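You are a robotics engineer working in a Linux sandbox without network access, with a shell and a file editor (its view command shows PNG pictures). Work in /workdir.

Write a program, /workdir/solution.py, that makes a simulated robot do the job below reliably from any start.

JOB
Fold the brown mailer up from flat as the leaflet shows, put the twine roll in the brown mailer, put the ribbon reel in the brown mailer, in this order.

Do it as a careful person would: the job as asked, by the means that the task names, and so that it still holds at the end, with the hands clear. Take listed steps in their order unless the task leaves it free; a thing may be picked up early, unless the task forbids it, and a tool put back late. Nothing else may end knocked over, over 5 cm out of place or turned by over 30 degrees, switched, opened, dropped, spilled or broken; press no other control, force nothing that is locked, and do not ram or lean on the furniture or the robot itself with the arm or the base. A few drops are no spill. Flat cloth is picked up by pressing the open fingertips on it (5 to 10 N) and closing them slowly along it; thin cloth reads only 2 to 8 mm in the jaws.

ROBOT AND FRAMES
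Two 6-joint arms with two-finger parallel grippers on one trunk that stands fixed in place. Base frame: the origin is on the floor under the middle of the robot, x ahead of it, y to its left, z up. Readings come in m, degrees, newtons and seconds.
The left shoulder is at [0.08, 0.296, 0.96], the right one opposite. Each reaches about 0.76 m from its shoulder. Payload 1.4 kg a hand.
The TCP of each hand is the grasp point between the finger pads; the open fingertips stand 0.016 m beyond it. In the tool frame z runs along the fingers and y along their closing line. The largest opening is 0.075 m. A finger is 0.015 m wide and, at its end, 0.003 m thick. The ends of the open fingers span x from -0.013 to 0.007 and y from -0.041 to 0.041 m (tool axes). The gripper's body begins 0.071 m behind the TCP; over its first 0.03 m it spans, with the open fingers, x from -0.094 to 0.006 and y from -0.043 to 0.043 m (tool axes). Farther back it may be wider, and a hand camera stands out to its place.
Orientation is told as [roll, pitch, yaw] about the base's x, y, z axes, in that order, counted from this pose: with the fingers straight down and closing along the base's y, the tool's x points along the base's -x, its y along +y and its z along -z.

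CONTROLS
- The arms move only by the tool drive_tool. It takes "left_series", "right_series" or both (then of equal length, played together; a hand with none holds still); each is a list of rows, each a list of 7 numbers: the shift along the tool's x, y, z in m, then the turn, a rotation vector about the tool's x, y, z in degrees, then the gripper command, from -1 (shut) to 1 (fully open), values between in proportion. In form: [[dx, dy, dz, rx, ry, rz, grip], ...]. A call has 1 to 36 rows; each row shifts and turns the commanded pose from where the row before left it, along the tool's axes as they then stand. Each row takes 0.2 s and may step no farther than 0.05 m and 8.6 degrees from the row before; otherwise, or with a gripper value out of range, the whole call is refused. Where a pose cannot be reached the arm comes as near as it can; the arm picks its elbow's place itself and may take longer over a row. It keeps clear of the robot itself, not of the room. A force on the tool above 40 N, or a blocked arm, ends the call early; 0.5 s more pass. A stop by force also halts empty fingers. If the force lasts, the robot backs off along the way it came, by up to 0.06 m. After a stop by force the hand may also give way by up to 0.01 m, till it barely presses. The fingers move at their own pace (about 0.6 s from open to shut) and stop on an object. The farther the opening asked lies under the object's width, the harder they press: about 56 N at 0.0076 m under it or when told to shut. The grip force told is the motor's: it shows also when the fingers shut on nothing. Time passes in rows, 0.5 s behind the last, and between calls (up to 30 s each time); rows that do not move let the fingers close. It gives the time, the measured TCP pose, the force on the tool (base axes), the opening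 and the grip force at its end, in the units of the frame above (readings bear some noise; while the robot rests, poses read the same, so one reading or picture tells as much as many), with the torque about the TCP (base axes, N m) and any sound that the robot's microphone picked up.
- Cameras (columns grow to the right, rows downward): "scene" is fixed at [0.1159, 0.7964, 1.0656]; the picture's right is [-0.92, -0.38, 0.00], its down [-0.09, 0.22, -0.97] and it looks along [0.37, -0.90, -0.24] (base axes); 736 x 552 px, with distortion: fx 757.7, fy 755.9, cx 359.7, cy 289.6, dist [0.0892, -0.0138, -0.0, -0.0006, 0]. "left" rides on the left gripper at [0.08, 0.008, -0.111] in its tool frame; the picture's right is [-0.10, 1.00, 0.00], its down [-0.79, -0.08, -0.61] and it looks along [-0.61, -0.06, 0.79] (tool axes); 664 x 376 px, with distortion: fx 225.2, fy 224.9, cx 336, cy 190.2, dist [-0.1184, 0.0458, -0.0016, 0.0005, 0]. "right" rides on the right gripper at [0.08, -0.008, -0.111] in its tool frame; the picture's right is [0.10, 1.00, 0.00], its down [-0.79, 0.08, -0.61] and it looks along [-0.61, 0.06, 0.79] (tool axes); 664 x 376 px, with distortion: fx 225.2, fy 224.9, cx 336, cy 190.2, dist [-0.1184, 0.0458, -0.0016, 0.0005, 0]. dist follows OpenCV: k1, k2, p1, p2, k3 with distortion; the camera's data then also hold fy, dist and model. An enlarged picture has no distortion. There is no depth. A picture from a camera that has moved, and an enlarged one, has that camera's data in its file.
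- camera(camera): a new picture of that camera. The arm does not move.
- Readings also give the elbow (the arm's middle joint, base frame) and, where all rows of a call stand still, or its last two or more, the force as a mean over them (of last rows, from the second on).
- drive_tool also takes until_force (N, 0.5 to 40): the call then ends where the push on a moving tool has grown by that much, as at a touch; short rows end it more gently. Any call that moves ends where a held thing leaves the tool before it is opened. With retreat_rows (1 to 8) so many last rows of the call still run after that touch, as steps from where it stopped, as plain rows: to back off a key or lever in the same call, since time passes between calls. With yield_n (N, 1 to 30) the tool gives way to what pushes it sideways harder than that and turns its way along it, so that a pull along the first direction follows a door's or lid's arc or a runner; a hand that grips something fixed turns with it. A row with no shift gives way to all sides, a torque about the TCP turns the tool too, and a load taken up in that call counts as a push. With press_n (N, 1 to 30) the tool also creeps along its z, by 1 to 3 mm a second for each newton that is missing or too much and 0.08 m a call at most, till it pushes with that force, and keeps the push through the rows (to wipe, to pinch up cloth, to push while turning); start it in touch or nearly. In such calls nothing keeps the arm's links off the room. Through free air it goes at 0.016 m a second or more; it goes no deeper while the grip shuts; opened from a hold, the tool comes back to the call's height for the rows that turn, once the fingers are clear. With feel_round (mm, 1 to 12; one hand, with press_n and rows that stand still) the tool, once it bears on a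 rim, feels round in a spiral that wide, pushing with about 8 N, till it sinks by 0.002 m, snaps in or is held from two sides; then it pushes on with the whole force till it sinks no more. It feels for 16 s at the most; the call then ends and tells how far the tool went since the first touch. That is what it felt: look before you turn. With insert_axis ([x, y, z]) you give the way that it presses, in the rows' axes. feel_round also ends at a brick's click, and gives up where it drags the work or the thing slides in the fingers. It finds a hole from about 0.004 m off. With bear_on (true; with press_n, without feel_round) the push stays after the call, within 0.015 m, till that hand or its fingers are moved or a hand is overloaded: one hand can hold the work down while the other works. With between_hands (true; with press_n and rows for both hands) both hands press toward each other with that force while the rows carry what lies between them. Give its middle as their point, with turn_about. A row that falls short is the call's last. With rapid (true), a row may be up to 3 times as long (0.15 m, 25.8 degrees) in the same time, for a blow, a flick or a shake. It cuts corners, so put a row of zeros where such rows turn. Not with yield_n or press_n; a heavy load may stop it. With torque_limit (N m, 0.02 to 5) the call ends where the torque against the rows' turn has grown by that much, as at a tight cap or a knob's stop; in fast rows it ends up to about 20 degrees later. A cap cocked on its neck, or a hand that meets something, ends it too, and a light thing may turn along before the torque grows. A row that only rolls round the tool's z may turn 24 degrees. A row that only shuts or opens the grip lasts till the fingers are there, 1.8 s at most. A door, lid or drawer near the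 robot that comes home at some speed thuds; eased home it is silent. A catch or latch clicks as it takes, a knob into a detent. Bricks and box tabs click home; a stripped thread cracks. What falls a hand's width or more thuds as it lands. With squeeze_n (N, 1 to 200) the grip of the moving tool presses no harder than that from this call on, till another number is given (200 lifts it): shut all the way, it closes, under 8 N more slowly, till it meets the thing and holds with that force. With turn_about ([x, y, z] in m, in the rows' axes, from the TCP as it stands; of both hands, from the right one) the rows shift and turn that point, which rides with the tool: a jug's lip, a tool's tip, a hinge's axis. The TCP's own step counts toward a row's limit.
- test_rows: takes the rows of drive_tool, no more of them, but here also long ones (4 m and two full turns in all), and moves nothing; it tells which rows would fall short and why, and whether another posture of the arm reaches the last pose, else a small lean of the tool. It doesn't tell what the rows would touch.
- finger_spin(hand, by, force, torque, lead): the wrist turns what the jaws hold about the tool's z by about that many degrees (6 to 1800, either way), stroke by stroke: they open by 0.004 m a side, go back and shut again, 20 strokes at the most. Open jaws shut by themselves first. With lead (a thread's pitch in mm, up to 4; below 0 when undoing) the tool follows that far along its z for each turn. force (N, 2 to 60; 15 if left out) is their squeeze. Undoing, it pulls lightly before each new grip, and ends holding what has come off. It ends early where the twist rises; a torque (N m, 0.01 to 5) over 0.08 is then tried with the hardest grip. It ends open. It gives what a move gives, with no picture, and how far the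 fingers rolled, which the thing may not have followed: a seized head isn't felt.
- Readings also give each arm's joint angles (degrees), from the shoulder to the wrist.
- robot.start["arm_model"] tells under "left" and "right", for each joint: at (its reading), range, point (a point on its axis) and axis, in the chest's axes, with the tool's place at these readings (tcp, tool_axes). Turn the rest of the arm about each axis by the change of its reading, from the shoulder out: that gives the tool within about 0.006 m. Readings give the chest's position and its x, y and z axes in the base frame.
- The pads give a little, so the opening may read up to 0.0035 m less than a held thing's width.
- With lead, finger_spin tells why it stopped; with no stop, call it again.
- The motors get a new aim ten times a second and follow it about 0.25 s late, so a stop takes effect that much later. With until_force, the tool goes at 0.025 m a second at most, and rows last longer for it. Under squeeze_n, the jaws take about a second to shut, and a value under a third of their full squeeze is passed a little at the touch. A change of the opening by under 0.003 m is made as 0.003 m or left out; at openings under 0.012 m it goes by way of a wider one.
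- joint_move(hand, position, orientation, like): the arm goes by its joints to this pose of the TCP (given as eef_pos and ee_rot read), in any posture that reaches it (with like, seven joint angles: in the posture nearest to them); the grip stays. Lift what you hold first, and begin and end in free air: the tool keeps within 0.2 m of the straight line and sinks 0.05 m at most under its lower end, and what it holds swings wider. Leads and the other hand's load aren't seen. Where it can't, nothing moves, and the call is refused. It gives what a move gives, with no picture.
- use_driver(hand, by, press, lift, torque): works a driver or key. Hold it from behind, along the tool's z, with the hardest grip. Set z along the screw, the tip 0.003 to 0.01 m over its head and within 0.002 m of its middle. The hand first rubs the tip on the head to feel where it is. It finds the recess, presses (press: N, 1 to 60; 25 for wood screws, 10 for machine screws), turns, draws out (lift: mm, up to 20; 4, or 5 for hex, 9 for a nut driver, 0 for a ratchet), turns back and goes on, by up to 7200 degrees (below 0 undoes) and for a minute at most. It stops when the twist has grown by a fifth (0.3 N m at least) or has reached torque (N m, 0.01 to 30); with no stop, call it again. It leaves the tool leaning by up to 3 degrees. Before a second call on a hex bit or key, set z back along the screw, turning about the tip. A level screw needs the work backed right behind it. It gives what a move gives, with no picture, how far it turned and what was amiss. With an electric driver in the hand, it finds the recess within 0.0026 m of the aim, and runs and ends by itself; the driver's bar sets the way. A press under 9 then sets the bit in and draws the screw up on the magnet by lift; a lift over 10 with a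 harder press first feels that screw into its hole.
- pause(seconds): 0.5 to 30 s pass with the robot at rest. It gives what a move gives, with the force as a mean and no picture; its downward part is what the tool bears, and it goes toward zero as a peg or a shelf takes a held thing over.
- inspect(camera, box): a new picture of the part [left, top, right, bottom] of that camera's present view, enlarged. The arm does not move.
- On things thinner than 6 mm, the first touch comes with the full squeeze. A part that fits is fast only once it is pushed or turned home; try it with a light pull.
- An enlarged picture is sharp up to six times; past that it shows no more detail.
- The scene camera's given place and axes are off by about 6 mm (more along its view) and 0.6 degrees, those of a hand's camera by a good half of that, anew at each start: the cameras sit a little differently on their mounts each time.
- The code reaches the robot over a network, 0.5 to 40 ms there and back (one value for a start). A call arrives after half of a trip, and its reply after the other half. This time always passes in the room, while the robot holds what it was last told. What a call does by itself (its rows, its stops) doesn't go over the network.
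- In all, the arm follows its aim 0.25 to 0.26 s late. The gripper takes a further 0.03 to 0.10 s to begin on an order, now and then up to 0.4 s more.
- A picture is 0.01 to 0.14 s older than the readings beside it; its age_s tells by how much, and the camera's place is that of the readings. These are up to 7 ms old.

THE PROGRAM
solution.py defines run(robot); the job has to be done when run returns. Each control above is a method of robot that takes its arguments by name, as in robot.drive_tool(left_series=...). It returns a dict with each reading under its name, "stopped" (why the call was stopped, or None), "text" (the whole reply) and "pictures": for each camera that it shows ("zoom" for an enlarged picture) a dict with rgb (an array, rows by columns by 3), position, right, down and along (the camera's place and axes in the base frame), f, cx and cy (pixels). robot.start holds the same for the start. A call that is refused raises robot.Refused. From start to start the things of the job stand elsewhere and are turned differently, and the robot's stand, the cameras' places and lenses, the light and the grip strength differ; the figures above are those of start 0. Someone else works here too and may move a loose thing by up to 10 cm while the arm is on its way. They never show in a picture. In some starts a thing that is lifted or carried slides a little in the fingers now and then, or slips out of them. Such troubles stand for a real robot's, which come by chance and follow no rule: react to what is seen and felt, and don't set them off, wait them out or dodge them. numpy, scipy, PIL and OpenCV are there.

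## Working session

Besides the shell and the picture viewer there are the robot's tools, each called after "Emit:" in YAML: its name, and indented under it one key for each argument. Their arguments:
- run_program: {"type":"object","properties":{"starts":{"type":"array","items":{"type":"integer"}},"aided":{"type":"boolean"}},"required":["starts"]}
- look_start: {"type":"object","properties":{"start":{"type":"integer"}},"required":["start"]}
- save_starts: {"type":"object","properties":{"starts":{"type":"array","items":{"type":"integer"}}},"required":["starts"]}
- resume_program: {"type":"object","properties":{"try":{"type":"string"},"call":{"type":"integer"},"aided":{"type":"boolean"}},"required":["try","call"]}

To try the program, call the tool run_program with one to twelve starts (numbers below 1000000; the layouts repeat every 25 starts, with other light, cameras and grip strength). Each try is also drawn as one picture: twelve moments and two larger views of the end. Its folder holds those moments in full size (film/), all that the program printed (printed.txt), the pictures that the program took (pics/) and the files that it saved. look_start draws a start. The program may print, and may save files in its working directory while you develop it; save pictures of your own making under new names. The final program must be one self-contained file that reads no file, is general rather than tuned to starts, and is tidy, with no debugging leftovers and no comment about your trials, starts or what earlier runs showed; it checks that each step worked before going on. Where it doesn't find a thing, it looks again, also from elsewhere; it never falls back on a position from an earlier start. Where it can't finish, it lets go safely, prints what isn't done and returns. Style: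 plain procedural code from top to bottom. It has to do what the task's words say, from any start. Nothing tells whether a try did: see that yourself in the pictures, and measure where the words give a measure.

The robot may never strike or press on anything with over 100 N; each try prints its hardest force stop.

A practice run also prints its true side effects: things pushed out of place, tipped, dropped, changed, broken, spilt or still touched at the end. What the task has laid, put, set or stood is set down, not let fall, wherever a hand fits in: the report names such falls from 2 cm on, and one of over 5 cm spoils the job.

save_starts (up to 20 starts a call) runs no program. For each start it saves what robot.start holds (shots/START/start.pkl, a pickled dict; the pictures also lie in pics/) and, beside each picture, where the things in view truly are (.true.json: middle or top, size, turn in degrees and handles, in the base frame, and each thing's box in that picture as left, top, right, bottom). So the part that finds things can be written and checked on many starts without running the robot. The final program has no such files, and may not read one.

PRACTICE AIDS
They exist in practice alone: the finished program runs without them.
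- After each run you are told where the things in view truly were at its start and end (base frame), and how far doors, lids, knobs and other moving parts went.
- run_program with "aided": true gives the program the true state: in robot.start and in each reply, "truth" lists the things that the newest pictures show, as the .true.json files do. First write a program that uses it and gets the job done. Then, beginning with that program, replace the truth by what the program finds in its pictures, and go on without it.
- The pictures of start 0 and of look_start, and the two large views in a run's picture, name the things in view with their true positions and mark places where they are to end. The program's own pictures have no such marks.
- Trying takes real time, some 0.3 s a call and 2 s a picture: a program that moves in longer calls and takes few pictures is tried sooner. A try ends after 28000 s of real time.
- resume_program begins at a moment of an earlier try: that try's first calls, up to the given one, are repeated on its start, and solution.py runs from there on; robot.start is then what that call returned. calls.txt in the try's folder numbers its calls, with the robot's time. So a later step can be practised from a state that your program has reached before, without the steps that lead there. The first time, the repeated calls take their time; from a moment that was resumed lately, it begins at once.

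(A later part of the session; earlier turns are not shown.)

```bash
cd /workdir; cat src/d_side.py
```

```text
# ---------------------------------------------------------------- the ears

def look_at_side(h, *guesses):
    hover(h, h + ' outer', (-15 * SIDE[h], -75, 95), stance(0, 0, 25, h == 'left'), *guesses)


def fold_ear(h, ear):
    """Push the front or back ear well round with a fingertip from the side, so that it rests square to its wall."""
    F, s = frame('floor'), SIDE[h]
    end, goal, R = (1, 157, stance(0, 50 * s, 40)) if ear == 'back' else (-1, 149, stance(0, 48 * s, 12))

    def point(a, force=0.):
        push = force * (0.3 + a / 110) * A(-end * cos(a), s * sin(a), 0)
        return aim(h, F, (end * (54 - 36 * sin(a)), -s * (85 + 36 * cos(a)), 24), R, push=push)

    approach(h, aim(h, F, (end * 88 + 5, -s * 171, 64), R, opening=0), 0.81)
    go(h, aim(h, F, (end * 88 + 5, -s * 121, 24), R), step=0.015)
    go(h, *[point(a, 1) for a in (0, 30, 60, 90, 110, 128)], step=0.008)
    rep('  ear 128', h, F)  # DEV
    order = goal - 8
    for _ in range(3):
        go(h, point(order, 1), step=0.006, still=1)
        x, y, _ = tip_place(h, F)
        short = goal - np.degrees(np.arctan2(54 - end * x, -s * y - 85))
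        rep(f'  ear {order:.0f} short {short:.0f}', h, F)  # DEV
        if short < 2:
            break
        order += min(short, 10)
    wait(10)
    go(h, *[point(a) for a in (130, 105, 80, 55)], step=0.008)
    go(h, aim(h, F, (end * 30, -s * 165, 55), R))
    S['folds'][f'{h} {ear} ear'] = 92
    rep(f'{h} {ear} ear', h, F)  # DEV


def fold_ears(h):
    hold(OTHER[h], frame('floor'), (-4, 34 * SIDE[h]), stance(0, -17 * SIDE[h], 33))
    look_at_side(h)
    ears = ['back', 'front']
    for _ in range(3):
        for ear in ears:
            fold_ear(h, ear)
        look_at_side(h)
        ears = [ear for ear in ears if sticks_out(h, ear)]
        if not ears:
            return
    raise Stuck(f'the {h} {ears[0]} ear does not stay in')


def straighten_front(h):
    """Push the front wall, which the ears have drawn outward, upright again: the ears of a leaning wall stand so
    high that the side wall cannot close over them."""
    look_at_side(h)
    F, s = frame('floor'), SIDE[h]
    R = stance(0, 55 * s, 8)
    approach(h, aim(h, F, (-90, -s * 150, 55), R, opening=0), 0.81)
    go(h, aim(h, F, (-90, -s * 72, 34), R), step=0.02)
    for force in (1.5, 2.5, 4):
        go(h, aim(h, F, (-56, -s * 72, 34), R, push=(force, 0, 0)), step=0.008, still=1)
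        fine(f'  upright {force}', h, F)  # DEV
        if tip_place(h, F)[0] > -57:
            break
    go(h, aim(h, F, (-82, -s * 72, 34), R), step=0.004)
    go(h, aim(h, F, (-90, -s * 150, 70), R))
    fine('straight', h, F)  # DEV


def clamp_ear(h):
    """Pinch a back ear, swing the back wall upright by it, and pin the mailer through the ear's lower edge."""
    def point(wall, off, opening, force=0.):
        R = stance(0, 0, wall - 46)
        place = A(51.5 + 24 * cos(wall) - 28.5 * sin(wall), -85 * SIDE[h], 1.5 + 24 * sin(wall) + 28.5 * cos(wall))
        return aim(h, frame('floor'), place - off * R[:, 2], R, (1, 0, 16), opening, (0, 0, -force))

    for _ in range(3):
        look_at_side(h)
        start = np.clip(S['seen']['back'], 66, 80)
        approach(h, point(start, 70, 44))
        go(h, point(start, 0, 44), step=0.012, still=1)
        rep('  around', h, frame('floor'), (1, 0, 16))  # DEV
        go(h, point(start, 0, 10), step=0.003)
        go(h, point(start, 0, 0), squeeze_n=200, still=3)
        rep(f'  on ear w{width(h):.1f}', h, frame('floor'), (1, 0, 16))  # DEV
        if 1 < width(h) < 5:
            go(h, *[point(wall, 0, 0, 2) for wall in np.linspace(start, 90, 5)[1:]], step=0.005, turn=3, still=1)
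            rep('  swung', h, frame('floor'), (1, 0, 16))  # DEV
            pin(h, point(90, 0, 0, 17), point(90, 0, 0), point(90, 0, 34), point(90, 70, 34))
            rep(f'clamp w{width(h):.1f}', h, frame('floor'), (1, 0, 16))  # DEV
            S['folds']['back'] = 86
            return
        go(h, point(start, 0, 44), point(start, 70, 44))
    raise Stuck(f'the {h} back ear is not caught')


# ---------------------------------------------------------------- the side walls

LEAN = 33


def side_point(h, y, z, tilt, opening, *push):
    """The waypoint that brings the tip of the outer finger to a place beside a side wall."""
    flip = h == 'left'
    return aim(h, frame(h + ' outer'), (-7 * SIDE[h], y, z), stance(0, tilt, LEAN, flip),
               (1, (2 * flip - 1) * opening / 2, 16), opening, (0, *push) if push else None)


def outer_tip(h):
    """Where the tip of the outer finger is, across the side wall's crease and above the table."""
    return tip_place(h, frame(h + ' outer'), (1, -SIDE[h] * width(h) / 2, 16))[1:]


def side_way(h, *points):
    for args in points:
        go(h, side_point(h, *args), step=0.006, turn=4)
        rep(f'  {args[:2]} w{width(h):.0f} {outer_tip(h).round()}')  # DEV


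def roll_top(h):
    """Slide the jaws over the inner wall and the wall's narrow top, and bend the crease behind that."""
    F, flip, along = frame(h + ' outer'), h == 'left', -10 * SIDE[h]
    approach(h, side_point(h, -130, 50, 52, 36), 0.82)
    go(h, side_point(h, -127, 14, 52, 36), still=1)
    go(h, side_point(h, -122, 6, 52, 36), step=0.004, still=1)
    z = 6 + np.clip(6 - outer_tip(h)[1], -3, 3) * 0.7
    side_way(h, (-101, z, 52, 36), (-96, 24, 52, 36, 0, 0.7), (-76, 32, 50, 30, 0.6, 0.6))

    def point(outer, tilt, opening, depth, force):
        crease = A(along, -53.1 * cos(outer), 1.5 + 53.1 * sin(outer))
        place = crease - depth * A(0, -sin(tilt), cos(tilt)) - 1.5 * A(0, cos(tilt), sin(tilt))
        tip = 1, -SIDE[h] * max(opening, 3) / 2, 16
        return aim(h, F, place, stance(0, tilt, LEAN, flip), tip, opening, force * A(0, sin(outer), cos(outer)))

    def depth_now():
        p = tip_place(h, F, (1, -SIDE[h] * (width(h) / 2 - 1.5), 16))
        return 53.1 - np.hypot(p[1], p[2] - 1.5)

    depth = 4
    for opening in (24, 14, 14):
        go(h, point(32, 50, opening, depth, 1), step=0.006, still=1)
        rep(f'  deep w{width(h):.1f} d{depth_now():.1f} x{depth:.1f}')  # DEV
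        depth += np.clip(0.8 * (2 - depth_now()), -4, 4) * (opening < 20)
    go(h, point(32, 50, 0, depth, 0), squeeze_n=18, still=2)
    rep(f'  clamped w{width(h):.1f} d{depth_now():.1f}', h, F, (1, 0, 16))  # DEV
    for outer, tilt, force in ((22, 48, 2), (10, 45, 5), (6, 32, 6), (5, 18, 7), (4, 4, 7), (3, -8, 7), (3, -16, 7)):
        go(h, point(outer, tilt, 0, 2, -force), step=0.008, turn=4)
        rep(f'  roll {outer} {tilt} w{width(h):.1f}', h, F, (1, 0, 16))  # DEV
    wait(4)
    go(h, point(5, -8, 0, 0, -1), point(25, -8, 0, 0, 1), point(42, -8, 0, 0, 1.5), step=0.008, still=3)
    rep(f'  lifted w{width(h):.1f}', h, F, (1, 0, 16))  # DEV
    go(h, point(28, 0, 0, 0, 0), step=0.008)
    go(h, aim(h, F, (along, -47, 38), stance(0, 0, LEAN, flip), (1, 0, 16), 34), step=0.008, still=1)
    go(h, aim(h, F, (2 * along, -47, 100), stance(0, 0, LEAN, flip), (1, 0, 16), 34), step=0.02)
    S['folds'].update(side_state(h, 14, 52, 15))
    rep('top', h, F)  # DEV


def wall_grip(h, z, opening, force=0.):
    """The waypoint of jaws that stand astride a side wall. Higher up they stand farther from the lid."""
    along = -SIDE[h] * (7 + 0.4 * max(z - 25, 0))
    return aim(h, frame(h + ' outer'), (along, 3.5, z), stance(0, 0, LEAN, h == 'left'), (1, 0, 16), opening,
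               (0, 0, -force))


def shut_wall(h):
    """Squeeze a doubled wall shut, no harder than it takes: a hard squeeze sets the tab beyond the slot.
    The tab drags on the floor, so the jaws let up now and then."""
    for squeezes in [(7, 12, 25, 45)] + 5 * [(12, 25, 45)]:
        for squeeze in squeezes:
            go(h, wall_grip(h, 24, 0, 1), step=0.005, still=4, squeeze_n=squeeze)
            fine(f'  shut {squeeze} w{width(h):.1f}', h, frame(h + ' outer'), (1, 0, 16))  # DEV
            if width(h) < (10.4 if squeeze < 45 else 11.5):
                return
        set_grip(h, width(h) + 6, still=2)
        fine(f'  let up w{width(h):.1f}')  # DEV


def stroke_down(h):
    """Ease the grip on a doubled wall and let the jaws slide down it, which draws its tab into the slot."""
    clicks = S['clicks']
    if width(h) < 9.2:
        set_grip(h, 0, squeeze_n=2, still=3)
        fine(f'  eased w{width(h):.1f}')  # DEV
    for force in (9, 15):
        if S['clicks'] == clicks:
            go(h, wall_grip(h, 12, 0, force), step=0.01, still=2, squeeze_n=6)
            fine(f'  down {force} w{width(h):.1f}', h, frame(h + ' outer'), (1, 0, 16))  # DEV
    go(h, wall_grip(h, 12, 0), step=0.012, still=1)


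def close_side(h):
    """Lift the outer wall with one finger, turn the inner wall in with the other, and draw its tab home."""
    clicks, z = S['clicks'], np.clip(S['seen'][h + ' outer'] / 3, 5, 12)
    go(h, side_point(h, -85, 62, 50, 75), side_point(h, -70, 22, 50, 75), still=1)
    side_way(h, (-62, z, 50, 75), (-50, z, 50, 75), (-44, 17, 50, 75, 0.5, 0.5), (-36, 28, 53, 75, 1.2, 1),
             (-22, 37, 58, 75, 2.3, 1))
    extra = np.zeros(2)
    for z, tilt, opening, inward, down in ((39, 58, 75, 2.2, 0), (38, 56, 52, 2, 0), (37, 38, 44, 1.4, 0.5),
                                           (36, 19, 35, 0.9, 1.3), (34, 0, 27, 0.6, 2), (25, 0, 26, 0.6, 3.5)):
        side_way(h, (-2, z, tilt, opening, inward + extra[0], extra[1] - down))
        extra += np.clip(0.12 * (A(-2, z) - outer_tip(h)), -0.6, 0.6)
    for attempt in range(4):
        if attempt:
            go(h, wall_grip(h, 12, 16), still=2)
            go(h, wall_grip(h, 26, 16), step=0.005, still=1)
            fine('  again', h, frame(h + ' outer'), (1, 0, 16))  # DEV
        shut_wall(h)
        if S['clicks'] == clicks:
            stroke_down(h)
        if S['clicks'] > clicks:
            break
    go(h, wall_grip(h, 16, 32), still=2)
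    go(h, wall_grip(h, 25, 32), wall_grip(h, 90, 32), step=0.015)
    rep(f'closed {S["clicks"] - clicks}')  # DEV


def seat(h):
    """Lay the closed fingers across the top of a side wall and press its tab down into the slot."""
    F, R = frame(h + ' outer'), stance(0, 55, 28, h == 'left')

    def point(z, force=0.):
        return aim(h, F, (-8 * SIDE[h], 19, z), R, (1, 0, 16), 0, (0, 0, -force))

    go(h, point(90), point(66), still=1)
    go(h, point(54, 2), step=0.005)
    rep('  on top', h, F, (1, 0, 16))  # DEV
    for force in (8, 16):
        go(h, point(53, force), step=0.01, still=2)
        fine(f'  seat {force}', h, F, (1, 0, 16))  # DEV
    go(h, point(54), step=0.012)
    go(h, point(90))


def side_state(h, outer, top, inner):
    return {h + ' outer': outer, h + ' top': top, h + ' inner': inner}


def fold_side(h):
    """Tells whether the tab was heard to click."""
    clicks = S['clicks']
    look_at_side(h)
    roll_top(h)
    for _ in range(3):
        look_at_side(h)
        close_side(h)
        S['folds'].update(side_state(h, 90, 85, 95))
        look_at_side(h, side_state(h, 53, 45, 65), side_state(h, 14, 52, 20))
        if S['seen'][h + ' outer'] > 75:
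            seat(h)
            rep('seated')  # DEV
            return S['clicks'] > clicks
        adopt(h + ' outer', h + ' top', h + ' inner')
    raise Stuck(f'the tab of the {h} wall is not in its slot')


def clamp_wall(h):
    """Pinch a finished side wall, which keeps its ears in place, and pin the mailer through it."""
    go(h, wall_grip(h, 90, 34))
    go(h, wall_grip(h, 25, 34), wall_grip(h, 14, 34), step=0.015, still=1)
    go(h, wall_grip(h, 14, 0), squeeze_n=40, still=3)
    pin(h, wall_grip(h, 12, 0, 18), wall_grip(h, 14, 0), wall_grip(h, 14, 32), wall_grip(h, 90, 32))
    rep(f'clamp wall w{width(h):.1f}', h, frame(h + ' outer'))  # DEV


def fold_ends():
    """Both ends: the ears in, the outer walls up, the inner walls rolled over them."""
    fold_ears('right')
    retire('right')
    unpin('left')
    fold_ears('left')
    mark('ears')  # DEV
    clamp_ear('left')
    unpin('right')
    mark('clamped')  # DEV
    straighten_front('right')
    clicked = fold_side('right')
    clamp_wall('right')
    unpin('left')
    mark('right')  # DEV
    fold_side('left')
    retire('left')
    unpin('right')
    if not clicked:
        look_at_side('right')
        seat('right')
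        retire('right')
    fine('ends')  # DEV
    mark('left')  # DEV
```

```bash
cd /workdir; cat src/d_fold.py
```

```text
# ---------------------------------------------------------------- hands on the mailer

FLAPS = {'front': (0, -51.5, 0, 52.5), 'back': (0, 51.5, 180, 53), 'tuck': (0, 204.5, 180, 45.2),
         'right inner': (148.2, 0, 90, 51), 'left inner': (-148.2, 0, -90, 51),
         'right outer': (88.2, 0, 90, 53), 'left outer': (-88.2, 0, -90, 53), 'floor': (0, 0, 90, 0)}
TIP = (-4, 0, 16)


def frame(flap, X=None):
    """Axes on the table under a flap's crease: x along the crease, y away from the flap.
    The floor's stand under its middle, with x toward the lid."""
    R, t = X or S['X']
    u, v, turn, _ = FLAPS[flap]
    return R @ rot(z=turn), t + R @ A(u, v, 0) / 1000


def tool_pose(F, place, R, tip=TIP):
    R = F[0] @ R
    return F[1] + (F[0] @ A(*place) - R @ A(*tip)) / 1000, R


def aim(h, F, place, R, tip=TIP, opening=None, push=None):
    """The waypoint that brings a point of the hand to a place in the frame F (both in mm)."""
    p, R = tool_pose(F, place, R, tip)
    if not S.get('quiet') and inverse(h, p, R)[1] < 0: print('  !! reach', h, np.round(inverse(h, p, R)[0]), np.round(p, 2))  # DEV
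    force = None if push is None else F[0] @ A(*push)
    return (*command(h, p, R, force, p + R @ A(*tip) / 1000), opening)


def tip_place(h, F, tip=TIP):
    p, R = true_pose(h)
    return F[0].T @ ((p - F[1]) * 1000 + R @ A(*tip))


def toe(lean):
    """The lowest point along the fingertip's width."""
    return np.interp(lean, (-6, 6), (-10, 1))


def margin(h, F, poses):
    return min(inverse(h, *tool_pose(F, place, R))[1] for place, R in poses)


def natural(h, F, places, tilt):
    """The tool's axes with this tilt in which these places are easiest to reach."""
    options = [(stance(0, tilt, lean, flip), lean) for lean in (0, 10, 20) for flip in (False, True)]
    return max(options, key=lambda o: min(margin(h, F, [(place, o[0]) for place in places]), 10) - o[1] / 10)[0]


def hover(h, flap, place, R, *guesses, height=0.86):
    """Look at the mailer from above a flap, and follow it if it has moved."""
    for _ in range(3):
        approach(h, aim(h, frame(flap), place, R, opening=75), height)
        if observe(h, *guesses) < 0.012:
            break


def hold(h, F, place, R, press=20):
    """Pin the mailer's floor with the closed fingertips."""
    x, y = place
    off = aim(h, F, A(x, y, 3) - R[:, 2] * 75 / -R[2, 2], R, opening=0)
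    approach(h, off)
    go(h, aim(h, F, (x, y, 12), R), step=0.02, still=1)
    go(h, aim(h, F, (x, y, 3), R, push=(0, 0, -3)), step=0.004)
    pin(h, aim(h, F, (x, y, 3), R, push=(0, 0, -press)), aim(h, F, (x, y, 3), R), aim(h, F, (x, y, 10), R), off)
    rep('hold', h, F)  # DEV


# ---------------------------------------------------------------- starting a crease, moving the mailer

def crack_point(h, flap, grasp, z, tilt, opening, press=0.):
    """The waypoint that sets the inner finger on the card behind a crease, the outer one being at the flap's edge."""
    along, lean, flip = grasp
    return aim(h, frame(flap), (along, 70.5 - FLAPS[flap][3], z), stance(0, tilt, lean, flip),
               (toe(lean), (1 - 2 * flip) * (opening / 2 + 1.5), 16), push=(0, 0, -press))


def crack(h, flap, grasp, press, squeeze):
    """One finger pins the card behind a crease while the other squeezes the flap's edge up."""
    def point(*args):
        return crack_point(h, flap, grasp, *args)

    go(h, point(45, 3.5, 75), point(12, 3.5, 75), still=1)
    go(h, point(3, 3.5, 75, 3), step=0.004)
    bear_down(h, point(3, 3.5, 75, press))
    rep('  press', h, frame(flap), (toe(grasp[1]), (1 - 2 * grasp[2]) * 39, 16))  # DEV
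    set_grip(h, 0, squeeze_n=squeeze, still=1)
    w = width(h)
    if w > 40:
        go(h, *[point(3, -t, w - 0.1 * t, press) for t in np.linspace(-3.5, 29, 8)[1:]], step=0.05)
        rep(f'  top {w:.1f} {width(h):.1f}', h, frame(flap), (toe(grasp[1]), (1 - 2 * grasp[2]) * w / 2, 16))  # DEV
        go(h, point(3, -29, w - 3, 6)[:2] + (75,), still=1)
    go(h, point(40, -10, 75)[:2] + (75,), point(80, 0, 75))
    rep(f'cracked {w:.1f}')  # DEV


def grasps(*places):
    """Ways to stand over a flap: the place along its crease, the lean and which way round."""
    return [(along, lean, flip) for along in places for lean in (0, 12, 25) for flip in (0, 1)]


FRONT_GRASPS = grasps(-30, 30, -60, 60)


def choose_crack(h, flap, options):
    """The grasp with which the flap is easiest to crack."""
    def ease(grasp):
        poses = (100, 0, 75), (3, 3.5, 75, 20), (3, -29, 55, 20)
        spare = min(inverse(h, *crack_point(h, flap, grasp, *pose)[:2])[1] for pose in poses)
        return min(spare, 12) + spare / 20 - grasp[1] / 5 - abs(grasp[0]) / 60

    S['quiet'] = 1  # DEV
    print('ajar', flap, max(options, key=ease), round(max(map(ease, options))))  # DEV
    best = max(options, key=ease)
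    S['quiet'] = 0  # DEV
    return best


def set_ajar(h, flap, grasp, wanted):
    """Crack a flap's crease until the flap stays up by this angle."""
    for attempt in range(6):
        hover(h, flap, (grasp[0], -20, 85), stance(0, 0, *grasp[1:]))
        angle = adopt(flap)
        if angle > wanted - 2 * max(attempt - 2, 0):
            return
        if attempt < 5:
            crack(h, flap, grasp, *((20, 15) if attempt < 2 else (24, 18)))
            S['folds'][flap] = max(angle, 0) + 9
    raise Stuck(f'the {flap} flap does not come up')


def on_table(place):
    return np.eye(3), A(*place[:2], TABLE)


def route(X, goal, steps=8):
    """Poses from one place to another, drawn back where the blank would brush the leaflet."""
    gap, turn, way = distance_to(S['leaflet']), wrap(yaw_of(goal) - yaw_of(X)), []
    for share in np.linspace(0, 1, steps + 1)[1:]:
        x, y, _ = X[1] + share * (goal[1] - X[1])
        for back in np.arange(0, 0.05, 0.004):
            pose = flat_pose(x - back, y, yaw_of(X) + share * turn)
            if gap[cell(np.vstack(footprint(pose, S['folds'])))].min() > 0.015:
                break
        way.append(pose)
    return way


def at_station(goal):
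    return np.linalg.norm(S['X'][1] - goal[1]) < 0.025 and abs(wrap(yaw_of(S['X']) - yaw_of(goal))) < 6


def under(X, spot):
    return on_table(X[1] + X[0] @ spot)


def plan_slide(way):
    """How many steps of the way both hands can slide the blank, and each one's spot on it and its axes for that."""
    plans = []
    for line in range(-40, 41, 10):
        poses = [X for X in [S['X']] + way if abs(line + wrap(yaw_of(X) - yaw_of(S['X']))) < 42]
        choice = {}
        for h in HANDS:
            spot, options = A(0, 0.015, 0) - SIDE[h] * 0.095 * S['X'][0].T @ A(-sin(line), cos(line), 0), []
            for tilt, lean in ((0, 0), (5, 12), (10, 25), (20, 35), (28, 42)):
                R, count = stance(0, SIDE[h] * tilt, lean), 0
                while count < len(poses) and margin(h, under(poses[count], spot), [((0, 0, z), R) for z in (85, -40)]) > 6:
                    count += 1
                options.append((count - lean / 30, count, (spot, R)))
            choice[h] = max(options, key=lambda option: option[0])
        merits, counts, _ = zip(*choice.values())
        plans.append((min(merits) + sum(merits) / 100 - abs(line) / 100, min(counts) - 1, {h: choice[h][2] for h in HANDS}))
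    return max(plans, key=lambda plan: plan[0])[1:]


def slide(goal, press=12):
    """Press the fingertips of both hands on the flat blank and slide it toward a pose."""
    steps, spots = plan_slide(route(S['X'], goal))
    print('slide', steps, [(np.round(spot[:2] * 1000), np.round(R[:, 2], 2)) for spot, R in spots.values()])  # DEV
    if steps < 1:
        raise Stuck('the mailer is out of reach')

    def tips(X):
        return {h: under(X, spots[h][0])[1] for h in HANDS}

    def bear(stops, z, force=0., opening=0, **options):
        """Through stops, each with both tips' places and the places that they are drawn toward."""
        return drive({h: [aim(h, on_table(at[h]), (0, 0, z), spots[h][1], opening=opening,
                              push=force * (0.45 * unit(toward[h] - at[h]) - A(0, 0, 1))) for at, toward in stops]
                      for h in HANDS}, **options)

    for h in HANDS:
        approach(h, aim(h, under(S['X'], spots[h][0]), (0, 0, 85), spots[h][1], opening=75), 0.825)
    if observe('left' if S['X'][1][1] > 0 else 'right') > 0.02:
        return [retire(h) for h in HANDS]
    way = [tips(X) for X in [S['X']] + route(S['X'], goal, 24)]
    ahead = way[1:] + [{h: 2 * way[-1][h] - way[-2][h] for h in HANDS}]
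    stops = list(zip(way, ahead))[:3 * steps + 1]
    bear([(way[0], way[0])], 12, step=0.02, still=1)
    bear([(way[0], way[0])], 3, 3, step=0.005)
    for force in (0.6 * press, press):
        bear([(way[0], way[0])], 3, force, step=0.012, still=1)
    rep('  pressed', 'left', on_table(way[0]['left'])); rep('  ', 'right', on_table(way[0]['right']))  # DEV
    bear(stops[:1], 3, press, step=0.012)
    bear(stops[1:], 3, press, step=0.05, still=3)
    rep('  slid', 'left', on_table(stops[-1][0]['left'])); rep('  ', 'right', on_table(stops[-1][0]['right']))  # DEV
    now = {h: A(*tip_place(h, on_table((0, 0)))[:2] / 1000, TABLE) for h in HANDS}
    across, before = now['left'] - now['right'], way[0]['left'] - way[0]['right']
    R = rot(z=np.degrees(np.arctan2(across[1], across[0]) - np.arctan2(before[1], before[0]))) @ S['X'][0]
    S['X'] = R, (now['left'] + now['right']) / 2 - R @ A(0, 0.015, 0)
    bear([(now, now)], 3, press, step=0.012)
    bear([(now, now)], 10, step=0.012)
    bear([(now, now)], 85, opening=75)
    rep('  lifted')  # DEV
    observe('left' if S['X'][1][1] > 0 else 'right')


def slide_to(goal):
    for _ in range(8):
        if at_station(goal):
            return
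        slide(goal)
    raise Stuck('the mailer could not be slid to where both hands reach it')


def pinch(h, along, lean, flip):
    """Close the fingers on the front wall as it stands, which brings it upright. Gives the tips' height on it."""
    F, length, angle = frame('front'), FLAPS['front'][3], S['folds']['front']
    depth = min(26, length * sin(angle) - 1.5)
    z, edge = 1.5 + length * sin(angle) - depth, -length * cos(angle)
    face = edge + depth * cos(angle) / sin(angle)
    R, tip, gap = stance(0, 0, lean, flip), (toe(lean), 0, 16), min(abs(face - edge) + 30, 75)

    def point(y, z, opening, **more):
        return aim(h, F, (along, y, z), R, tip, opening, **more)

    middle, height = (edge + face) / 2, length + 1.5 - depth
    go(h, point(middle, 80, gap), point(middle, z + 10, gap), still=1)
    go(h, point(middle, z, gap, push=(0, 0, -2 * (z < 5))), step=0.005, still=1)
    rep('  around', h, F, tip)  # DEV
    for opening in np.arange(gap - 10, 11.9, -5):
        a = max(min(angle, 180 - angle), np.degrees(np.arctan2(depth + 3, opening)))
        y = middle if a <= angle or angle > 90 else opening / 2 - length * cos(a)
        step = point(y, 1.5 + length * sin(a) - depth, opening, push=(0, 0, -2 * (angle < 60)))
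        go(h, step, step=0.008, squeeze_n=30)
    go(h, *[step[:2] + (0,)] * 2, point(0, height, 0, push=(0, 0, -1.5)), step=0.008, still=1)
    set_grip(h, 0, squeeze_n=200, still=1)
    rep(f'pinched {width(h):.1f}', h, F, tip)  # DEV
    return height


def drag(h, grasp, way):
    """Pinch the front wall and draw the mailer through these poses."""
    along, lean, flip = grasp
    R, tip, before = stance(0, 0, lean, flip), (toe(lean), 0, 16), S['folds']['front']
    height = pinch(h, *grasp)
    if 1 < width(h) < 5:
        go(h, *[aim(h, frame('front', X), (along, 0, height), R, tip, push=(0, 0, -1.5)) for X in way],
           step=0.012, turn=4, still=2)
        S['X'] = min(way, key=lambda X: np.linalg.norm(tip_place(h, frame('front', X), tip)[:2] - (along, 0))
                     + np.linalg.norm(rotvec((X[0] @ R).T @ true_pose(h)[1])))
        S['folds']['front'] = max(before, 45)
        rep(f'dragged {width(h):.1f}', h, frame('front'))  # DEV
    F, rest = frame('front'), S['folds']['front']
    y = -(height + 52) / 2 * cos(rest)
    go(h, aim(h, F, (along, y, max(12, height * sin(rest))), R, tip, 50), step=0.012, still=1)
    go(h, aim(h, F, (along, y, 85), R, tip))
    rep('let go')  # DEV
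    hover(h, 'front', (along, -20, 85), R)
    adopt('front')


def choose_grasp(hands, way):
    """The hand and its grasp on the front wall that take the mailer farthest along the way, and how far that is."""
    options = []
    for h in hands:
        for grasp in FRONT_GRASPS:
            along, lean, flip = grasp
            R, spare = stance(0, 0, lean, flip), []
            for X in [S['X']] + way:
                spare.append(margin(h, frame('front', X), [((along, -25, 110), R), ((along, -25, 0), R)]))
                if spare[-1] < 4:
                    spare.pop()
                    break
            if spare:
                options.append((4 * len(spare) + min(*spare, 15) - lean / 5 - abs(along) / 15, h, grasp, len(spare) - 1))
    if not options:
        raise Stuck('the front wall is out of reach')
    return max(options)[1:]


def move_mailer(hands, goal):
    """Draw the mailer to a pose by its front wall, in as many grasps as it takes."""
    for _ in range(6):
        h, grasp, steps = choose_grasp(hands, route(S['X'], goal))
        print('grasp', h, grasp, steps)  # DEV
        retire(OTHER[h])
        planned = S['X']
        hover(h, 'front', (grasp[0], -20, 85), stance(0, 0, *grasp[1:]))
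        if np.linalg.norm(S['X'][1] - planned[1]) < 0.02:
            drag(h, grasp, route(S['X'], goal)[:max(steps, 1)])
        if at_station(goal) and S['folds']['front'] > 30:
            return retire(h)
    raise Stuck('the mailer could not be moved to where both hands reach it')


# ---------------------------------------------------------------- the front and back walls

def wall_point(h, F, along, R, angle, force=1., radius=40, down=0.):
    """The waypoint of a fingertip that pushes a wall up from outside."""
    normal = A(0, sin(angle), cos(angle))
    place = A(along, -radius * cos(angle), 1.5 + radius * sin(angle)) - 3 * normal
    return aim(h, F, place, R, push=normal * force * (0.033 * angle + 0.8) * 40 / radius + down * A(0, 0.4, -0.92))


def bear_on_wall(h, F, along, R):
    """Press the overfolded front wall farther down. Its ears stand on the side flaps; they may give, but not fold."""
    def press(force):
        go(h, wall_point(h, F, along, R, 142, 0, down=force), step=0.012, still=3)
        fine(f'  force {force}', h, F)  # DEV
        return reading(h)[0][2]

    for force in (12, 17, 21):
        level = press(force)
    for _ in range(8):
        wait(3)
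        if reading(h)[0][2] < level - 0.0015:
            force -= 4
            level = press(force)
    fine('  waited', h, F)  # DEV
    go(h, wall_point(h, F, along, R, 142, 1.5), step=0.012)


def overfold(h, flap, along, R, start):
    """Bend a wall well past upright, hold it there and let it come back slowly."""
    F = frame(flap)
    go(h, *[wall_point(h, F, along, R, a) for a in (*np.arange(start, 135, 15), 140)],
       wall_point(h, F, along, R, 142, 1.5), step=0.008)
    rep('  over', h, F)  # DEV
    if flap == 'front':
        bear_on_wall(h, F, along, R)
    else:
        wait(25)
    go(h, *[wall_point(h, F, along, R, a, max(0, (a - 90) / 60)) for a in range(135, 60, -10)], step=0.008)
    go(h, aim(h, F, (along, -70, 60), R))
    fine('raised', h, F)  # DEV


def slip_under(h, F, flap, along, edge, R):
    """Run the closed fingertips along the table, in under the raised edge of a flap."""
    z = np.clip(0.4 * FLAPS[flap][3] * sin(S['folds'][flap]), 4, 8)
    approach(h, aim(h, F, (along, edge - 27, 40), R, opening=0))
    go(h, aim(h, F, (along, edge - 17, z + 8), R), still=1)
    go(h, aim(h, F, (along, edge - 14, z), R), step=0.004)
    go(h, aim(h, F, (along, edge + 10, z + 1), R), step=0.01)
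    rep('  under', h, F)  # DEV


def raise_front(h):
    for _ in range(3):
        along = -26 * np.sign(frame('front')[0][0, 0])
        set_ajar(h, 'front', choose_crack(h, 'front', grasps(along, 2 * along)), 15)
        F, angle = frame('front'), S['folds']['front']
        retire(h)
        hold(OTHER[h], F, (along, 65), natural(OTHER[h], F, [(along, 65, 3), (along, 110, 120)], -35))
        R = natural(h, F, [(along, -80, 50), (along, 30, 25)], 48)
        slip_under(h, F, 'front', along, -52.5, R)
        overfold(h, 'front', along, R, max(angle, 25))
        unpin(OTHER[h])
        S['folds'].update({'front': 85, 'left front ear': -10, 'right front ear': -10})
        hover(h, 'front', (along, -90, 85), natural(h, F, [(along, -90, 120)], 0), {'front': angle})
        if adopt('front') > 66:
            return retire(h)
    raise Stuck('the front wall does not stay up')


def raise_back(h):
    """Slide a fingertip under the tuck flap, swing the lid up with the back wall, and bend that past upright.
    The tip draws outward as it lifts: pushed toward the crease, the lid would bend instead of the wall."""
    for _ in range(3):
        before = dict(S['folds'])
        if before.get('back', 0) < 25:
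            set_ajar(h, 'tuck', choose_crack(h, 'tuck', grasps(0, -20, 20)), 14)
        F = frame('back')
        hold(OTHER[h], F, (0, 54), natural(OTHER[h], F, [(0, 54, 3), (0, 100, 120)], -32))
        R = natural(h, F, [(0, -225, 40), (0, -200, 150), (0, 25, 170), (0, 35, 30)], 55)
        slip_under(h, F, 'tuck', 0, -198, R)
        go(h, aim(h, F, (0, -172, 20), R), aim(h, F, (0, -157, 30), R), step=0.01)
        rep('  low', h, F)  # DEV
        for angle, radius in ((22, 163), (36, 168), (52, 171), (68, 171), (84, 169), (98, 166), (92, 135), (88, 95),
                              (90, 50)):
            go(h, wall_point(h, F, 0, R, angle, 1, radius), step=0.015)
            rep(f'  swing {angle} {radius}', h, F)  # DEV
        overfold(h, 'back', 0, R, 100)
        go(h, aim(h, F, (0, -200, 90), R))
        retire(h)
        unpin(OTHER[h])
        S['folds'].update(back=76, lid=-8)
        hover(OTHER[h], 'front', (0, -60, 100), natural(OTHER[h], frame('front'), [(0, -60, 120)], 0),
              {'back': 50}, {'back': before.get('back', 0), 'lid': 0}, {'back': 3, 'lid': 85})
        if adopt('back', 'lid', 'tuck') > 60:
            return
        retire(OTHER[h])
        if S['folds']['lid'] > 40:
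            break
    raise Stuck('the back wall does not stay up')
```

```bash
cd /workdir; cat src/b_vis.py src/c_cal.py
```

```text
# ---------------------------------------------------------------- the blank

THICK = 0.003


def make_blank():
    """Panels in mm: u along the box, v toward the lid. Each has its parent, hinge and outline."""
    ear = [(85, 54.4), (127.6, 54.6), (131.3, 58.5), (131.3, 86.5), (106.6, 100.5), (85, 102.2)]
    wing = [(77, 107), (83.9, 108.2), (91.4, 111.7), (99.5, 118.5), (107.6, 128.1), (120.1, 148.7),
            (120, 180.8), (77, 196.6)]
    outer = [(88.2, -51.5), (94, -52.7), (141.3, -52.7), (141.3, 52.7), (94, 52.7), (88.2, 51.5)]
    top = [(141.3, -48.8), (148.2, -48.4), (148.2, 48.4), (141.3, 48.8)]
    inner = [(148.2, -48.4), (197.8, -45.6), (197.8, -10), (200.6, -8), (200.6, 8), (197.8, 10),
             (197.8, 45.6), (148.2, 48.4)]

    def both(half):
        return half + [(-u, v) for u, v in half[::-1] if u]

    parts = {
        'base': (None, (0, 0), (1, 0), both([(88.2, -51.5), (88.2, 51.5)])),
        'front': ('base', (0, -51.5), (-1, 0),
                  both([(0, -93.2), (5.5, -94.6), (9.6, -98.6), (10.9, -104), (85, -104), (85, -51.5)])),
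        'back': ('base', (0, 51.5), (1, 0), both([(84.8, 51.5), (84.8, 104.5)])),
        'lid': ('back', (0, 104.5), (1, 0), both([(77, 104.5), (77, 204.5)])),
        'tuck': ('lid', (0, 204.5), (1, 0),
                 both([(72, 204.5), (72, 228), (70.6, 236.1), (65.8, 243.4), (58.6, 248), (50.6, 249.7)]))}
    for h, s in SIDE.items():
        for name, parent, hinge, shape in (
                ('front ear', 'front', 85, [(u, -v) for u, v in ear]), ('back ear', 'back', 85, ear),
                ('wing', 'lid', 77, wing), ('outer', 'base', 88.2, outer),
                ('top', h + ' outer', 141.3, top), ('inner', h + ' top', 148.2, inner)):
            parts[h + ' ' + name] = parent, (s * hinge, 0), (0, -s), [(s * u, v) for u, v in shape]
    blank = {}
    for name, (parent, point, axis, shape) in parts.items():
        shape = np.array(shape, float)
        if cv2.contourArea(shape.astype(np.float32), True) < 0:
            shape = shape[::-1]
        loops = [shape]
        if name == 'base':
            loops += [A([-1, 1], [1, 1], [1, -1], [-1, -1]) * [2.35, 10.85] + [u, 0] for u in (-81.2, 81.2)]
        loops = [np.c_[loop / 1000, np.full(len(loop), THICK / 2)] for loop in loops]
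        points, tangents = [], []
        for loop in loops:
            for a, b in zip(loop, np.roll(loop, -1, 0)):
                n = max(1, round(np.linalg.norm(b - a) / 0.004))
                points += [a + (b - a) * (i + 0.5) / n for i in range(n)]
                tangents += [unit(b - a)] * n
        blank[name] = dict(parent=parent, point=A(*point, THICK * 500) / 1000, axis=A(*axis, 0), loops=loops,
                           points=np.array(points), tangents=np.array(tangents),
                           chain=blank[parent]['chain'] + [name] if parent else [])
    return blank


BLANK = make_blank()


def panels(X, folds):
    """The pose of every panel, from the base's pose and the folds in degrees."""
    T = {'base': X}
    for name, p in BLANK.items():
        if p['parent']:
            R, t = T[p['parent']]
            Q = rot(*(p['axis'] * folds.get(name, 0.)))
            T[name] = R @ Q, t + R @ (p['point'] - Q @ p['point'])
    return T


# ---------------------------------------------------------------- pictures

def camera_pose(pic):
    return np.stack([pic['right'], pic['down'], pic['along']], 1), np.array(pic['position'])


def corrected(pic, offset, mount):
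    """Where the camera of a picture stood, given the arm's joint offsets and the mount's error."""
    R, t = pic['told']
    if pic['camera'] in HANDS:
        q, (p, Q), _ = pic['arms'][pic['camera']]
        p1, Q1 = shifted(pic['camera'], q, (p, Q), offset)
        R, t = Q1 @ Q.T @ R, p1 + Q1 @ Q.T @ (t - p)
    return R @ rot(*mount[3:]), t + R @ mount[:3] / 1000


def place_camera(pic):
    R, pic['position'] = corrected(pic, S['offset'].get(pic['camera']), S['mount'][pic['camera']])
    pic['right'], pic['down'], pic['along'] = R.T
    return pic


def project(pic, P):
    P = np.atleast_2d(P) - pic['position']
    z = P @ pic['along']
    x, y = P @ pic['right'] / z, P @ pic['down'] / z
    k1, k2, p1, p2 = pic.get('dist', np.zeros(5))[:4]
    r2 = x * x + y * y
    g = 1 + k1 * r2 + k2 * r2 * r2
    x, y = x * g + 2 * p1 * x * y + p2 * (r2 + 2 * x * x), y * g + p1 * (r2 + 2 * y * y) + 2 * p2 * x * y
    return np.stack([pic['f'] * x + pic['cx'], pic.get('fy', pic['f']) * y + pic['cy']], 1)


def in_view(pic, P, margin=0):
    d = np.atleast_2d(P) - pic['position']
    z, q, size = d @ pic['along'], project(pic, P), A(*pic['rgb'].shape[1::-1])
    return ((z > 0.02) & (np.linalg.norm(d, axis=1) < 2.4 * z)
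            & np.all((q > margin) & (q < size - 1 - margin), 1))


def sample(image, q):
    q = np.clip(q, -1e4, 1e4).astype(np.float32)
    grid = q.reshape(q.shape[0], -1, 2)
    return cv2.remap(image, grid[..., 0], grid[..., 1], cv2.INTER_LINEAR,
                     borderMode=cv2.BORDER_REPLICATE).reshape(q.shape[:-1])


def pixels(pic, P):
    """Fixed-point pixels for drawing; what lies beside or behind the camera goes far out of the picture."""
    d = P - pic['position']
    z = d @ pic['along']
    ahead = np.linalg.norm(d - z[:, None] * pic['along'], axis=1) / 2.3 + 1e-3
    return np.round(project(pic, P + np.maximum(ahead - z, 0)[:, None] * pic['along']) * 8).astype(np.int32)


def hand_parts(opening):
    """The hand as convex lumps, in the tool's axes."""
    def block(xs, ys, zs):
        return [(x, y, z) for x in xs for y in ys for z in zs]

    parts = [block((-96, 8), (-48, 48), (-60, -84)), block((-78, -10), (-34, 34), (-84, -200)),
             block((-20, 90), (-6, 6), (-112, -128))]
    for s in (-1, 1):
        levels = [block(xs, (s * opening / 2, s * (opening / 2 + thick)), (z,)) for xs, thick, z in (
            ((-10, 1), 3, 16), ((-33, 4), 14, -15), ((-50, 5), 20, -26), ((-92, 7), 30, -41), ((-92, 7), 30, -60))]
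        parts += [a + b for a, b in zip(levels, levels[1:])]
    return [np.array(part, float) / 1000 for part in parts]


def robot_mask(pic):
    """Where the robot may hide the table."""
    mask = np.zeros(pic['rgb'].shape[:2], np.uint8)
    cube = A(*[(x, y, z) for x in (-1, 1) for y in (-1, 1) for z in (-1, 1)])
    for h, (q, pose, opening) in pic['arms'].items():
        p, R = shifted(h, q, pose, S['offset'][h])
        parts = [part @ R.T + p for part in hand_parts(opening)]
        if h == pic['camera']:
            parts = parts[:2] + parts[3:]
        else:
            points = forward(h, q + S['offset'][h])[2]
            parts += [np.r_[a + 0.032 * cube, b + 0.032 * cube] for a, b in zip(points[1:], points[2:])]
            parts.append((A(0.09, 0, -0.12) + 0.018 * cube) @ R.T + p)
        for part in parts:
            if ((part - pic['position']) @ pic['along']).max() > 0.01:
                cv2.fillConvexPoly(mask, cv2.convexHull(pixels(pic, part)), 1, shift=3)
    spare = int(min(pic['f'] * (0.03 if pic['camera'] in HANDS else 0.006), 30))
    return cv2.dilate(mask, np.ones((2 * spare + 1,) * 2)).astype(np.float32)


def read_colours(pic):
    image = cv2.GaussianBlur(pic['rgb'].astype(np.float32), (0, 0), 0.8)
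    L, cast = np.log(image + 3), np.float32(S['cast'].get(pic['camera'], (0, 0)))
    pic['red'], pic['yellow'] = L[..., 0] - L[..., 1] - cast[0], L[..., 1] - L[..., 2] - cast[1]
    pic['light'] = image.mean(2)
    pic['warm'] = pic['red'] + pic['yellow']
    pic['card'] = np.clip((pic['warm'] + 0.02) / 0.38, 0, 1) * np.clip((0.45 - pic['red']) / 0.18, 0, 1)


def develop(pic, camera):
    pic = {k: np.array(v) if isinstance(v, list) else v for k, v in pic.items()}
    pic.update(camera=camera, told=camera_pose(pic), arms={h: (joints(h), reading(h), width(h)) for h in HANDS})
    place_camera(pic)
    read_colours(pic)
    pic['robot'] = robot_mask(pic)
    return pic


def wait(seconds):
    S['last'] = S['robot'].pause(seconds=seconds)


def look(camera):
    """A picture, taken once the camera's arm has come to rest."""
    for _ in range(4 if camera in HANDS else 0):
        before = reading(camera)[0]
        wait(0.5)
        if np.linalg.norm(reading(camera)[0] - before) < 0.0005:
            break
    reply = S['robot'].camera(camera=camera)
    S['truth'] = reply.get('truth')  # DEV
    return develop(reply['pictures'][camera], camera)


# ---------------------------------------------------------------- fitting the mailer to pictures

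def silhouette(pic, T):
    mask = np.zeros(pic['rgb'].shape[:2], np.uint8)
    for name, (R, t) in T.items():
        loops = [(a[:, None] + (np.roll(a, -1, 0) - a)[:, None] * np.arange(4)[:, None] / 4).reshape(-1, 3)
                 for a in BLANK[name]['loops']]
        for face in (-THICK / 2, THICK / 2):
            cv2.fillPoly(mask, [pixels(pic, (a + A(0, 0, face)) @ R.T + t) for a in loops], 1, shift=3)
    return mask.astype(np.float32)


def find_edges(pic, T, reach):
    """Points of the model's outline, with the card's edge found near each, its normal and its panel."""
    P = np.vstack([BLANK[n]['points'] @ R.T + t for n, (R, t) in T.items()])
    along = np.vstack([BLANK[n]['tangents'] @ R.T for n, (R, t) in T.items()])
    face = np.vstack([np.tile(R[:, 2], (len(BLANK[n]['points']), 1)) for n, (R, t) in T.items()])
    names = np.concatenate([[n] * len(BLANK[n]['points']) for n in T])
    outward = unit(np.cross(along, P - pic['position']))
    outward *= np.sign(np.sum(outward * np.cross(along, face), 1))[:, None]
    P = P + face * np.sign(np.sum(outward * face, 1))[:, None] * THICK / 2
    ok = in_view(pic, P, 4)
    q = np.where(ok[:, None], project(pic, P), 0)
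    t = unit(project(pic, P + 1e-4 * along) - q)
    n = project(pic, P + 1e-4 * outward) - q
    n = unit(n - t * np.sum(n * t, 1)[:, None])
    mask = silhouette(pic, T)
    ok &= (sample(mask, q + 2.5 * n) < 0.3) & (sample(mask, q + 4 * n) < 0.3) & (sample(mask, q - 2 * n) > 0.5)
    P, q, n, t, names = P[ok], q[ok], n[ok], t[ok], names[ok]
    if not len(P):
        return P, q, n, names, names
    due = names[sample(pic['robot'], q) < 0.5]
    k = 8
    s = np.arange(-reach - k / 2, reach + k / 2 + 0.1, 0.5)
    line = q[:, None] + s[:, None] * n[:, None]
    profile = sum(sample(pic['card'], line + j * t[:, None]) for j in (-1.5, 0, 1.5)) / 3
    total, i = np.cumsum(np.c_[np.zeros(len(P)), profile], 1), np.arange(k, len(s) - k)
    drop = ((total[:, i] - total[:, i - k]) - (total[:, i + k + 1] - total[:, i + 1])) / k
    drop[:, :] *= sample(pic['robot'], line[:, i]) < 0.5
    best = i[np.argmax(drop * (1 - 0.3 * (s[i] / reach) ** 2), 1)]
    window = profile[np.arange(len(P))[:, None], best[:, None] + np.arange(-k, k + 1)]
    high, low = window[:, :3].mean(1), window[:, -3:].mean(1)
    part = np.clip((window - low[:, None]) / np.maximum(high - low, 0.05)[:, None], 0, 1)
    edge = q + (s[best] + 0.5 * (part.sum(1) - k - 0.5))[:, None] * n
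    ok = (drop[np.arange(len(P)), best - k] > 0.35) & (high > 0.55)
    ok &= np.all((edge > 4) & (edge < A(*mask.shape[::-1]) - 5), 1)
    return P[ok], edge[ok], n[ok], names[ok], due


def fit(pics, X, folds, loose, spread, reaches=(24, 24, 16, 10, 6, 4, 3, 3)):
    """Fit the pose and the loose folds ({name: degrees of doubt}) to the card's outline.
    spread is the doubt about the pose: three shifts in mm and three turns in degrees."""
    folds, names = dict(folds), list(loose)
    prior = np.r_[A(*spread[:3]) / 1000, np.radians([*spread[3:], *loose.values()])] ** -2.
    moved = np.zeros(len(prior))
    for reach in reaches:
        T, rows, gaps, found, due = panels(X, folds), [], [], [], []
        for pic in pics:
            scale = max(1, pic['f'] / 400)
            P, edge, n, panel, wanted = find_edges(pic, T, int(np.ceil(reach * scale ** (1 if reach > 4 else 0.5))))
            q = project(pic, P)
            G = np.stack([np.sum((project(pic, P + 1e-5 * d) - q) * n, 1) / 1e-5 for d in np.eye(3)], 1)
            J = np.c_[G, np.cross(P - X[1], G), np.zeros((len(P), len(names)))]
            for j, name in enumerate(names):
                R, t = T[name]
                arm = np.cross(R @ BLANK[name]['axis'], P - R @ BLANK[name]['point'] - t)
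                J[:, 6 + j] = np.sum(arm * G, 1) * np.isin(panel, [c for c in BLANK if name in BLANK[c]['chain']])
            rows.append(J / scale)
            gaps.append(np.sum((edge - q) * n, 1) / scale)
            found.append(panel)
            due.append(wanted)
        J, gap, noise, d = np.vstack(rows), np.concatenate(gaps), max(0.6, reach / 6), np.zeros(len(prior))
        for k in range(8):
            w = (1 + ((gap - J @ d) / (noise * (3 if k < 2 else 1))) ** 2) ** (-1. if k < 5 else -2.) / (3 * noise) ** 2
            H = J.T @ (J * w[:, None]) + np.diag(prior)
            d = np.linalg.solve(H, J.T @ (w * gap) - moved * prior)
        moved += d
        X = rot(*np.degrees(d[3:6])) @ X[0], X[1] + d[:3]
        for j, name in enumerate(names):
            folds[name] = folds.get(name, 0.) + np.degrees(d[6 + j])
    found, due, cov = np.concatenate(found)[np.abs(gap - J @ d) < 1.5], np.concatenate(due), np.linalg.inv(H)
    return dict(X=X, folds=folds, cov=cov, hits=len(found), share=len(found) / max(len(due), 1),
                doubt={name: np.degrees(cov[6 + j, 6 + j] ** 0.5) for j, name in enumerate(names)},
                found={name: int(np.sum(found == name)) for name in BLANK},
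                due={name: int(np.sum(due == name)) for name in BLANK})


CELL = 0.004
GRID = np.stack(np.meshgrid(np.arange(0.1, 0.9, CELL), np.arange(-0.6, 0.7, CELL), indexing='ij'), 2)


def from_above(pic, layer, height):
    """A layer of the picture as it lies on a level plane, and which cells are in plain view."""
    P = np.c_[GRID.reshape(-1, 2), np.full(GRID[..., 0].size, TABLE + height)]
    q = project(pic, P).reshape(GRID.shape)
    return sample(layer, q), in_view(pic, P, 2).reshape(GRID.shape[:2]) & (sample(pic['robot'], q) < 0.5)


def search_flat(pic, yaws):
    """Likely poses of the flat blank anywhere on the table, the best first."""
    card, seen = from_above(pic, 2 * pic['card'] - 1, THICK)
    card, found = np.pad(np.where(seen, card, 0).astype(np.float32), 70), []
    for yaw in yaws:
        shape = np.zeros((141, 141), np.uint8)
        for p in BLANK.values():
            corners = (p['loops'][0] @ rot(z=yaw).T)[:, 1::-1] / CELL + 70
            cv2.fillPoly(shape, [np.round(corners * 8).astype(np.int32)], 1, shift=3)
        pattern = 2 * shape.astype(np.float32) - cv2.dilate(shape, np.ones((11, 11)))
        score = cv2.matchTemplate(card, pattern, cv2.TM_CCORR)
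        peak = np.unravel_index(np.argmax(score), score.shape)
        found.append((score[peak], yaw, peak))
    found.sort(reverse=True)
    return [flat_pose(*GRID[peak], yaw) for i, (_, yaw, peak) in enumerate(found)
            if all(abs(wrap(yaw - better[1])) > 6 for better in found[:i])][:4]


def learn_cast(pic, T):
    """The camera's colour cast, from the known colour of the card."""
    card = (cv2.erode(silhouette(pic, T), np.ones((9, 9))) > 0) & (pic['robot'] < 0.5)
    if pic['camera'] not in S['cast'] and card.sum() > 2000:
        S['cast'][pic['camera']] = np.median(pic['red'][card]) - 0.16, np.median(pic['yellow'][card]) - 0.27


# ---------------------------------------------------------------- calibration on the flat blank

VIEWS = ((0, 0, 0), (0, -22, 12), (0, 20, 25), (0, 48, 0), (30, 40, 10), (50, 15, 0), (90, -10, 0), (90, -25, 20),
         (80, 0, 25), (45, -10, 20), (0, -5, 28), (-35, 15, 10))
FREE = (20, 20, 20, 5, 5, 5)


def view_pose(h, target, R, distance=0.26):
    """A pose with these axes from which the hand's camera sees the target, fingers well above the table."""
    sight = R @ A(-0.35, 0, 0.94)
    p = target - distance * sight - R @ A(0.08, 0, -0.111)
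    lowest = min((part @ R.T + p)[:, 2].min() for part in hand_parts(0))
    return p + sight / sight[2] * max(0, TABLE + 0.085 - lowest), R


def sight_flat(pic, near=None):
    """The flat blank's pose as this picture alone tells it."""
    yaws = range(0, 360, 4) if near is None else yaw_of(near) + np.arange(-12, 13, 4)
    for X in search_flat(pic, yaws) + ([] if near is None else [near]):
        F = fit([pic], X, {}, {}, FREE)
        if F['hits'] > 90 and F['share'] > 0.75:
            learn_cast(pic, panels(F['X'], {}))
            return F
    return None


def find_flat():
    """The flat blank's pose to within a few centimetres."""
    for h in (None, 'right', 'left'):
        if h:
            approach(h, (*view_pose(h, A(0.48, 0, TABLE), stance(0, 0, 15), 0.33), 0))
        F = sight_flat(look(h or 'scene'))
        if h:
            retire(h)
        if F:
            return flat_pose(*F['X'][1][:2], yaw_of(F['X']))
    return None


def solve_errors(views, X):
    """Joint offsets, camera mounts and the blank's pose that best explain all views of it."""
    weights = [np.linalg.inv(np.linalg.cholesky(F['cov'] + play(pic, F))) for pic, F in views]

    def unpack(x):
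        return (dict(left=x[0:6], right=x[6:12]), dict(left=x[12:18], right=x[18:24], scene=x[24:30]),
                flat_pose(X[1][0] + x[30] / 1000, X[1][1] + x[31] / 1000, yaw_of(X) + x[32]))

    def misfit(x):
        offset, mount, (R, t) = unpack(x)
        out = []
        for (pic, F), weight in zip(views, weights):
            Rc, tc = corrected(pic, offset.get(pic['camera']), mount[pic['camera']])
            Rp, tp = camera_pose(pic)
            Q = Rp @ Rc.T
            out.append(weight @ np.r_[tp + Q @ (t - tc) - F['X'][1], np.radians(rotvec(Q @ R @ F['X'][0].T))])
        prior = np.r_[[0.7, 0.7, 1.5, 2.5, 2.5, 2.5] * 2, [3.5, 3.5, 5, 0.4, 0.4, 0.4] * 2, 6, 6, 10, 0.7, 0.7, 0.7,
                      50, 50, 10]
        return np.r_[np.concatenate(out), x / prior]

    solution = least_squares(misfit, np.zeros(33), loss='soft_l1', f_scale=2.5)
    S['offset'], S['mount'], S['X'] = unpack(solution.x)
    return np.sqrt(np.mean(solution.fun[:-33].reshape(-1, 6) ** 2, 1))


def play(pic, F):
    """How much a camera's place wavers from view to view, as a doubt about what it sees."""
    d = F['X'][1] - pic['position']
    lever = np.eye(6)
    lever[:3, 3:] = np.cross(np.eye(3), d).T
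    return lever @ np.diag(np.r_[[0.0008] * 3, np.radians([0.12] * 3)] ** 2) @ lever.T


def calibrate():
    """Learn the errors of arms and cameras from many views of the flat blank. False if it moved meanwhile."""
    X = find_flat()
    if X is None:
        return False
    first = look('scene')
    views = [(first, sight_flat(first, X))]
    target = np.clip(X[1] + X[0] @ A(0, 0.05, 0), [0.42, -0.08, 0], [0.5, 0.08, 1])
    for h in HANDS:
        s = SIDE[h]
        for az, tilt, lean in VIEWS:
            poses = [view_pose(h, target - k * A(0.02, 0.02 * s, 0), stance(s * az, s * tilt, lean)) for k in range(5)]
            poses = [pose for pose in poses if inverse(h, *pose)[1] > 8]
            if poses and go(h, *swing(h, *poses[0], 0), step=0.045):
                pic = look(h)
                views.append((pic, sight_flat(pic, X)))
        retire(h)
    last = look('scene')
    views.append((last, sight_flat(last, X)))
    if views[0][1] and views[-1][1]:
        before, after = (project(last, BLANK['base']['points'] @ F['X'][0].T + F['X'][1]) for _, F in (views[0], views[-1]))
        if np.linalg.norm(after - before, axis=1).mean() > 2.5:
            return False
    views = [view for view in views if view[1]]
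    if len(views) < 10:
        return False
    misfit = solve_errors(views, X)
    print('misfit', np.round(np.sort(misfit)[-4:], 1), len(views))  # DEV
    return all(sum(pic['camera'] == h and m < 3 for (pic, F), m in zip(views, misfit)) >= 5 for h in HANDS)
```

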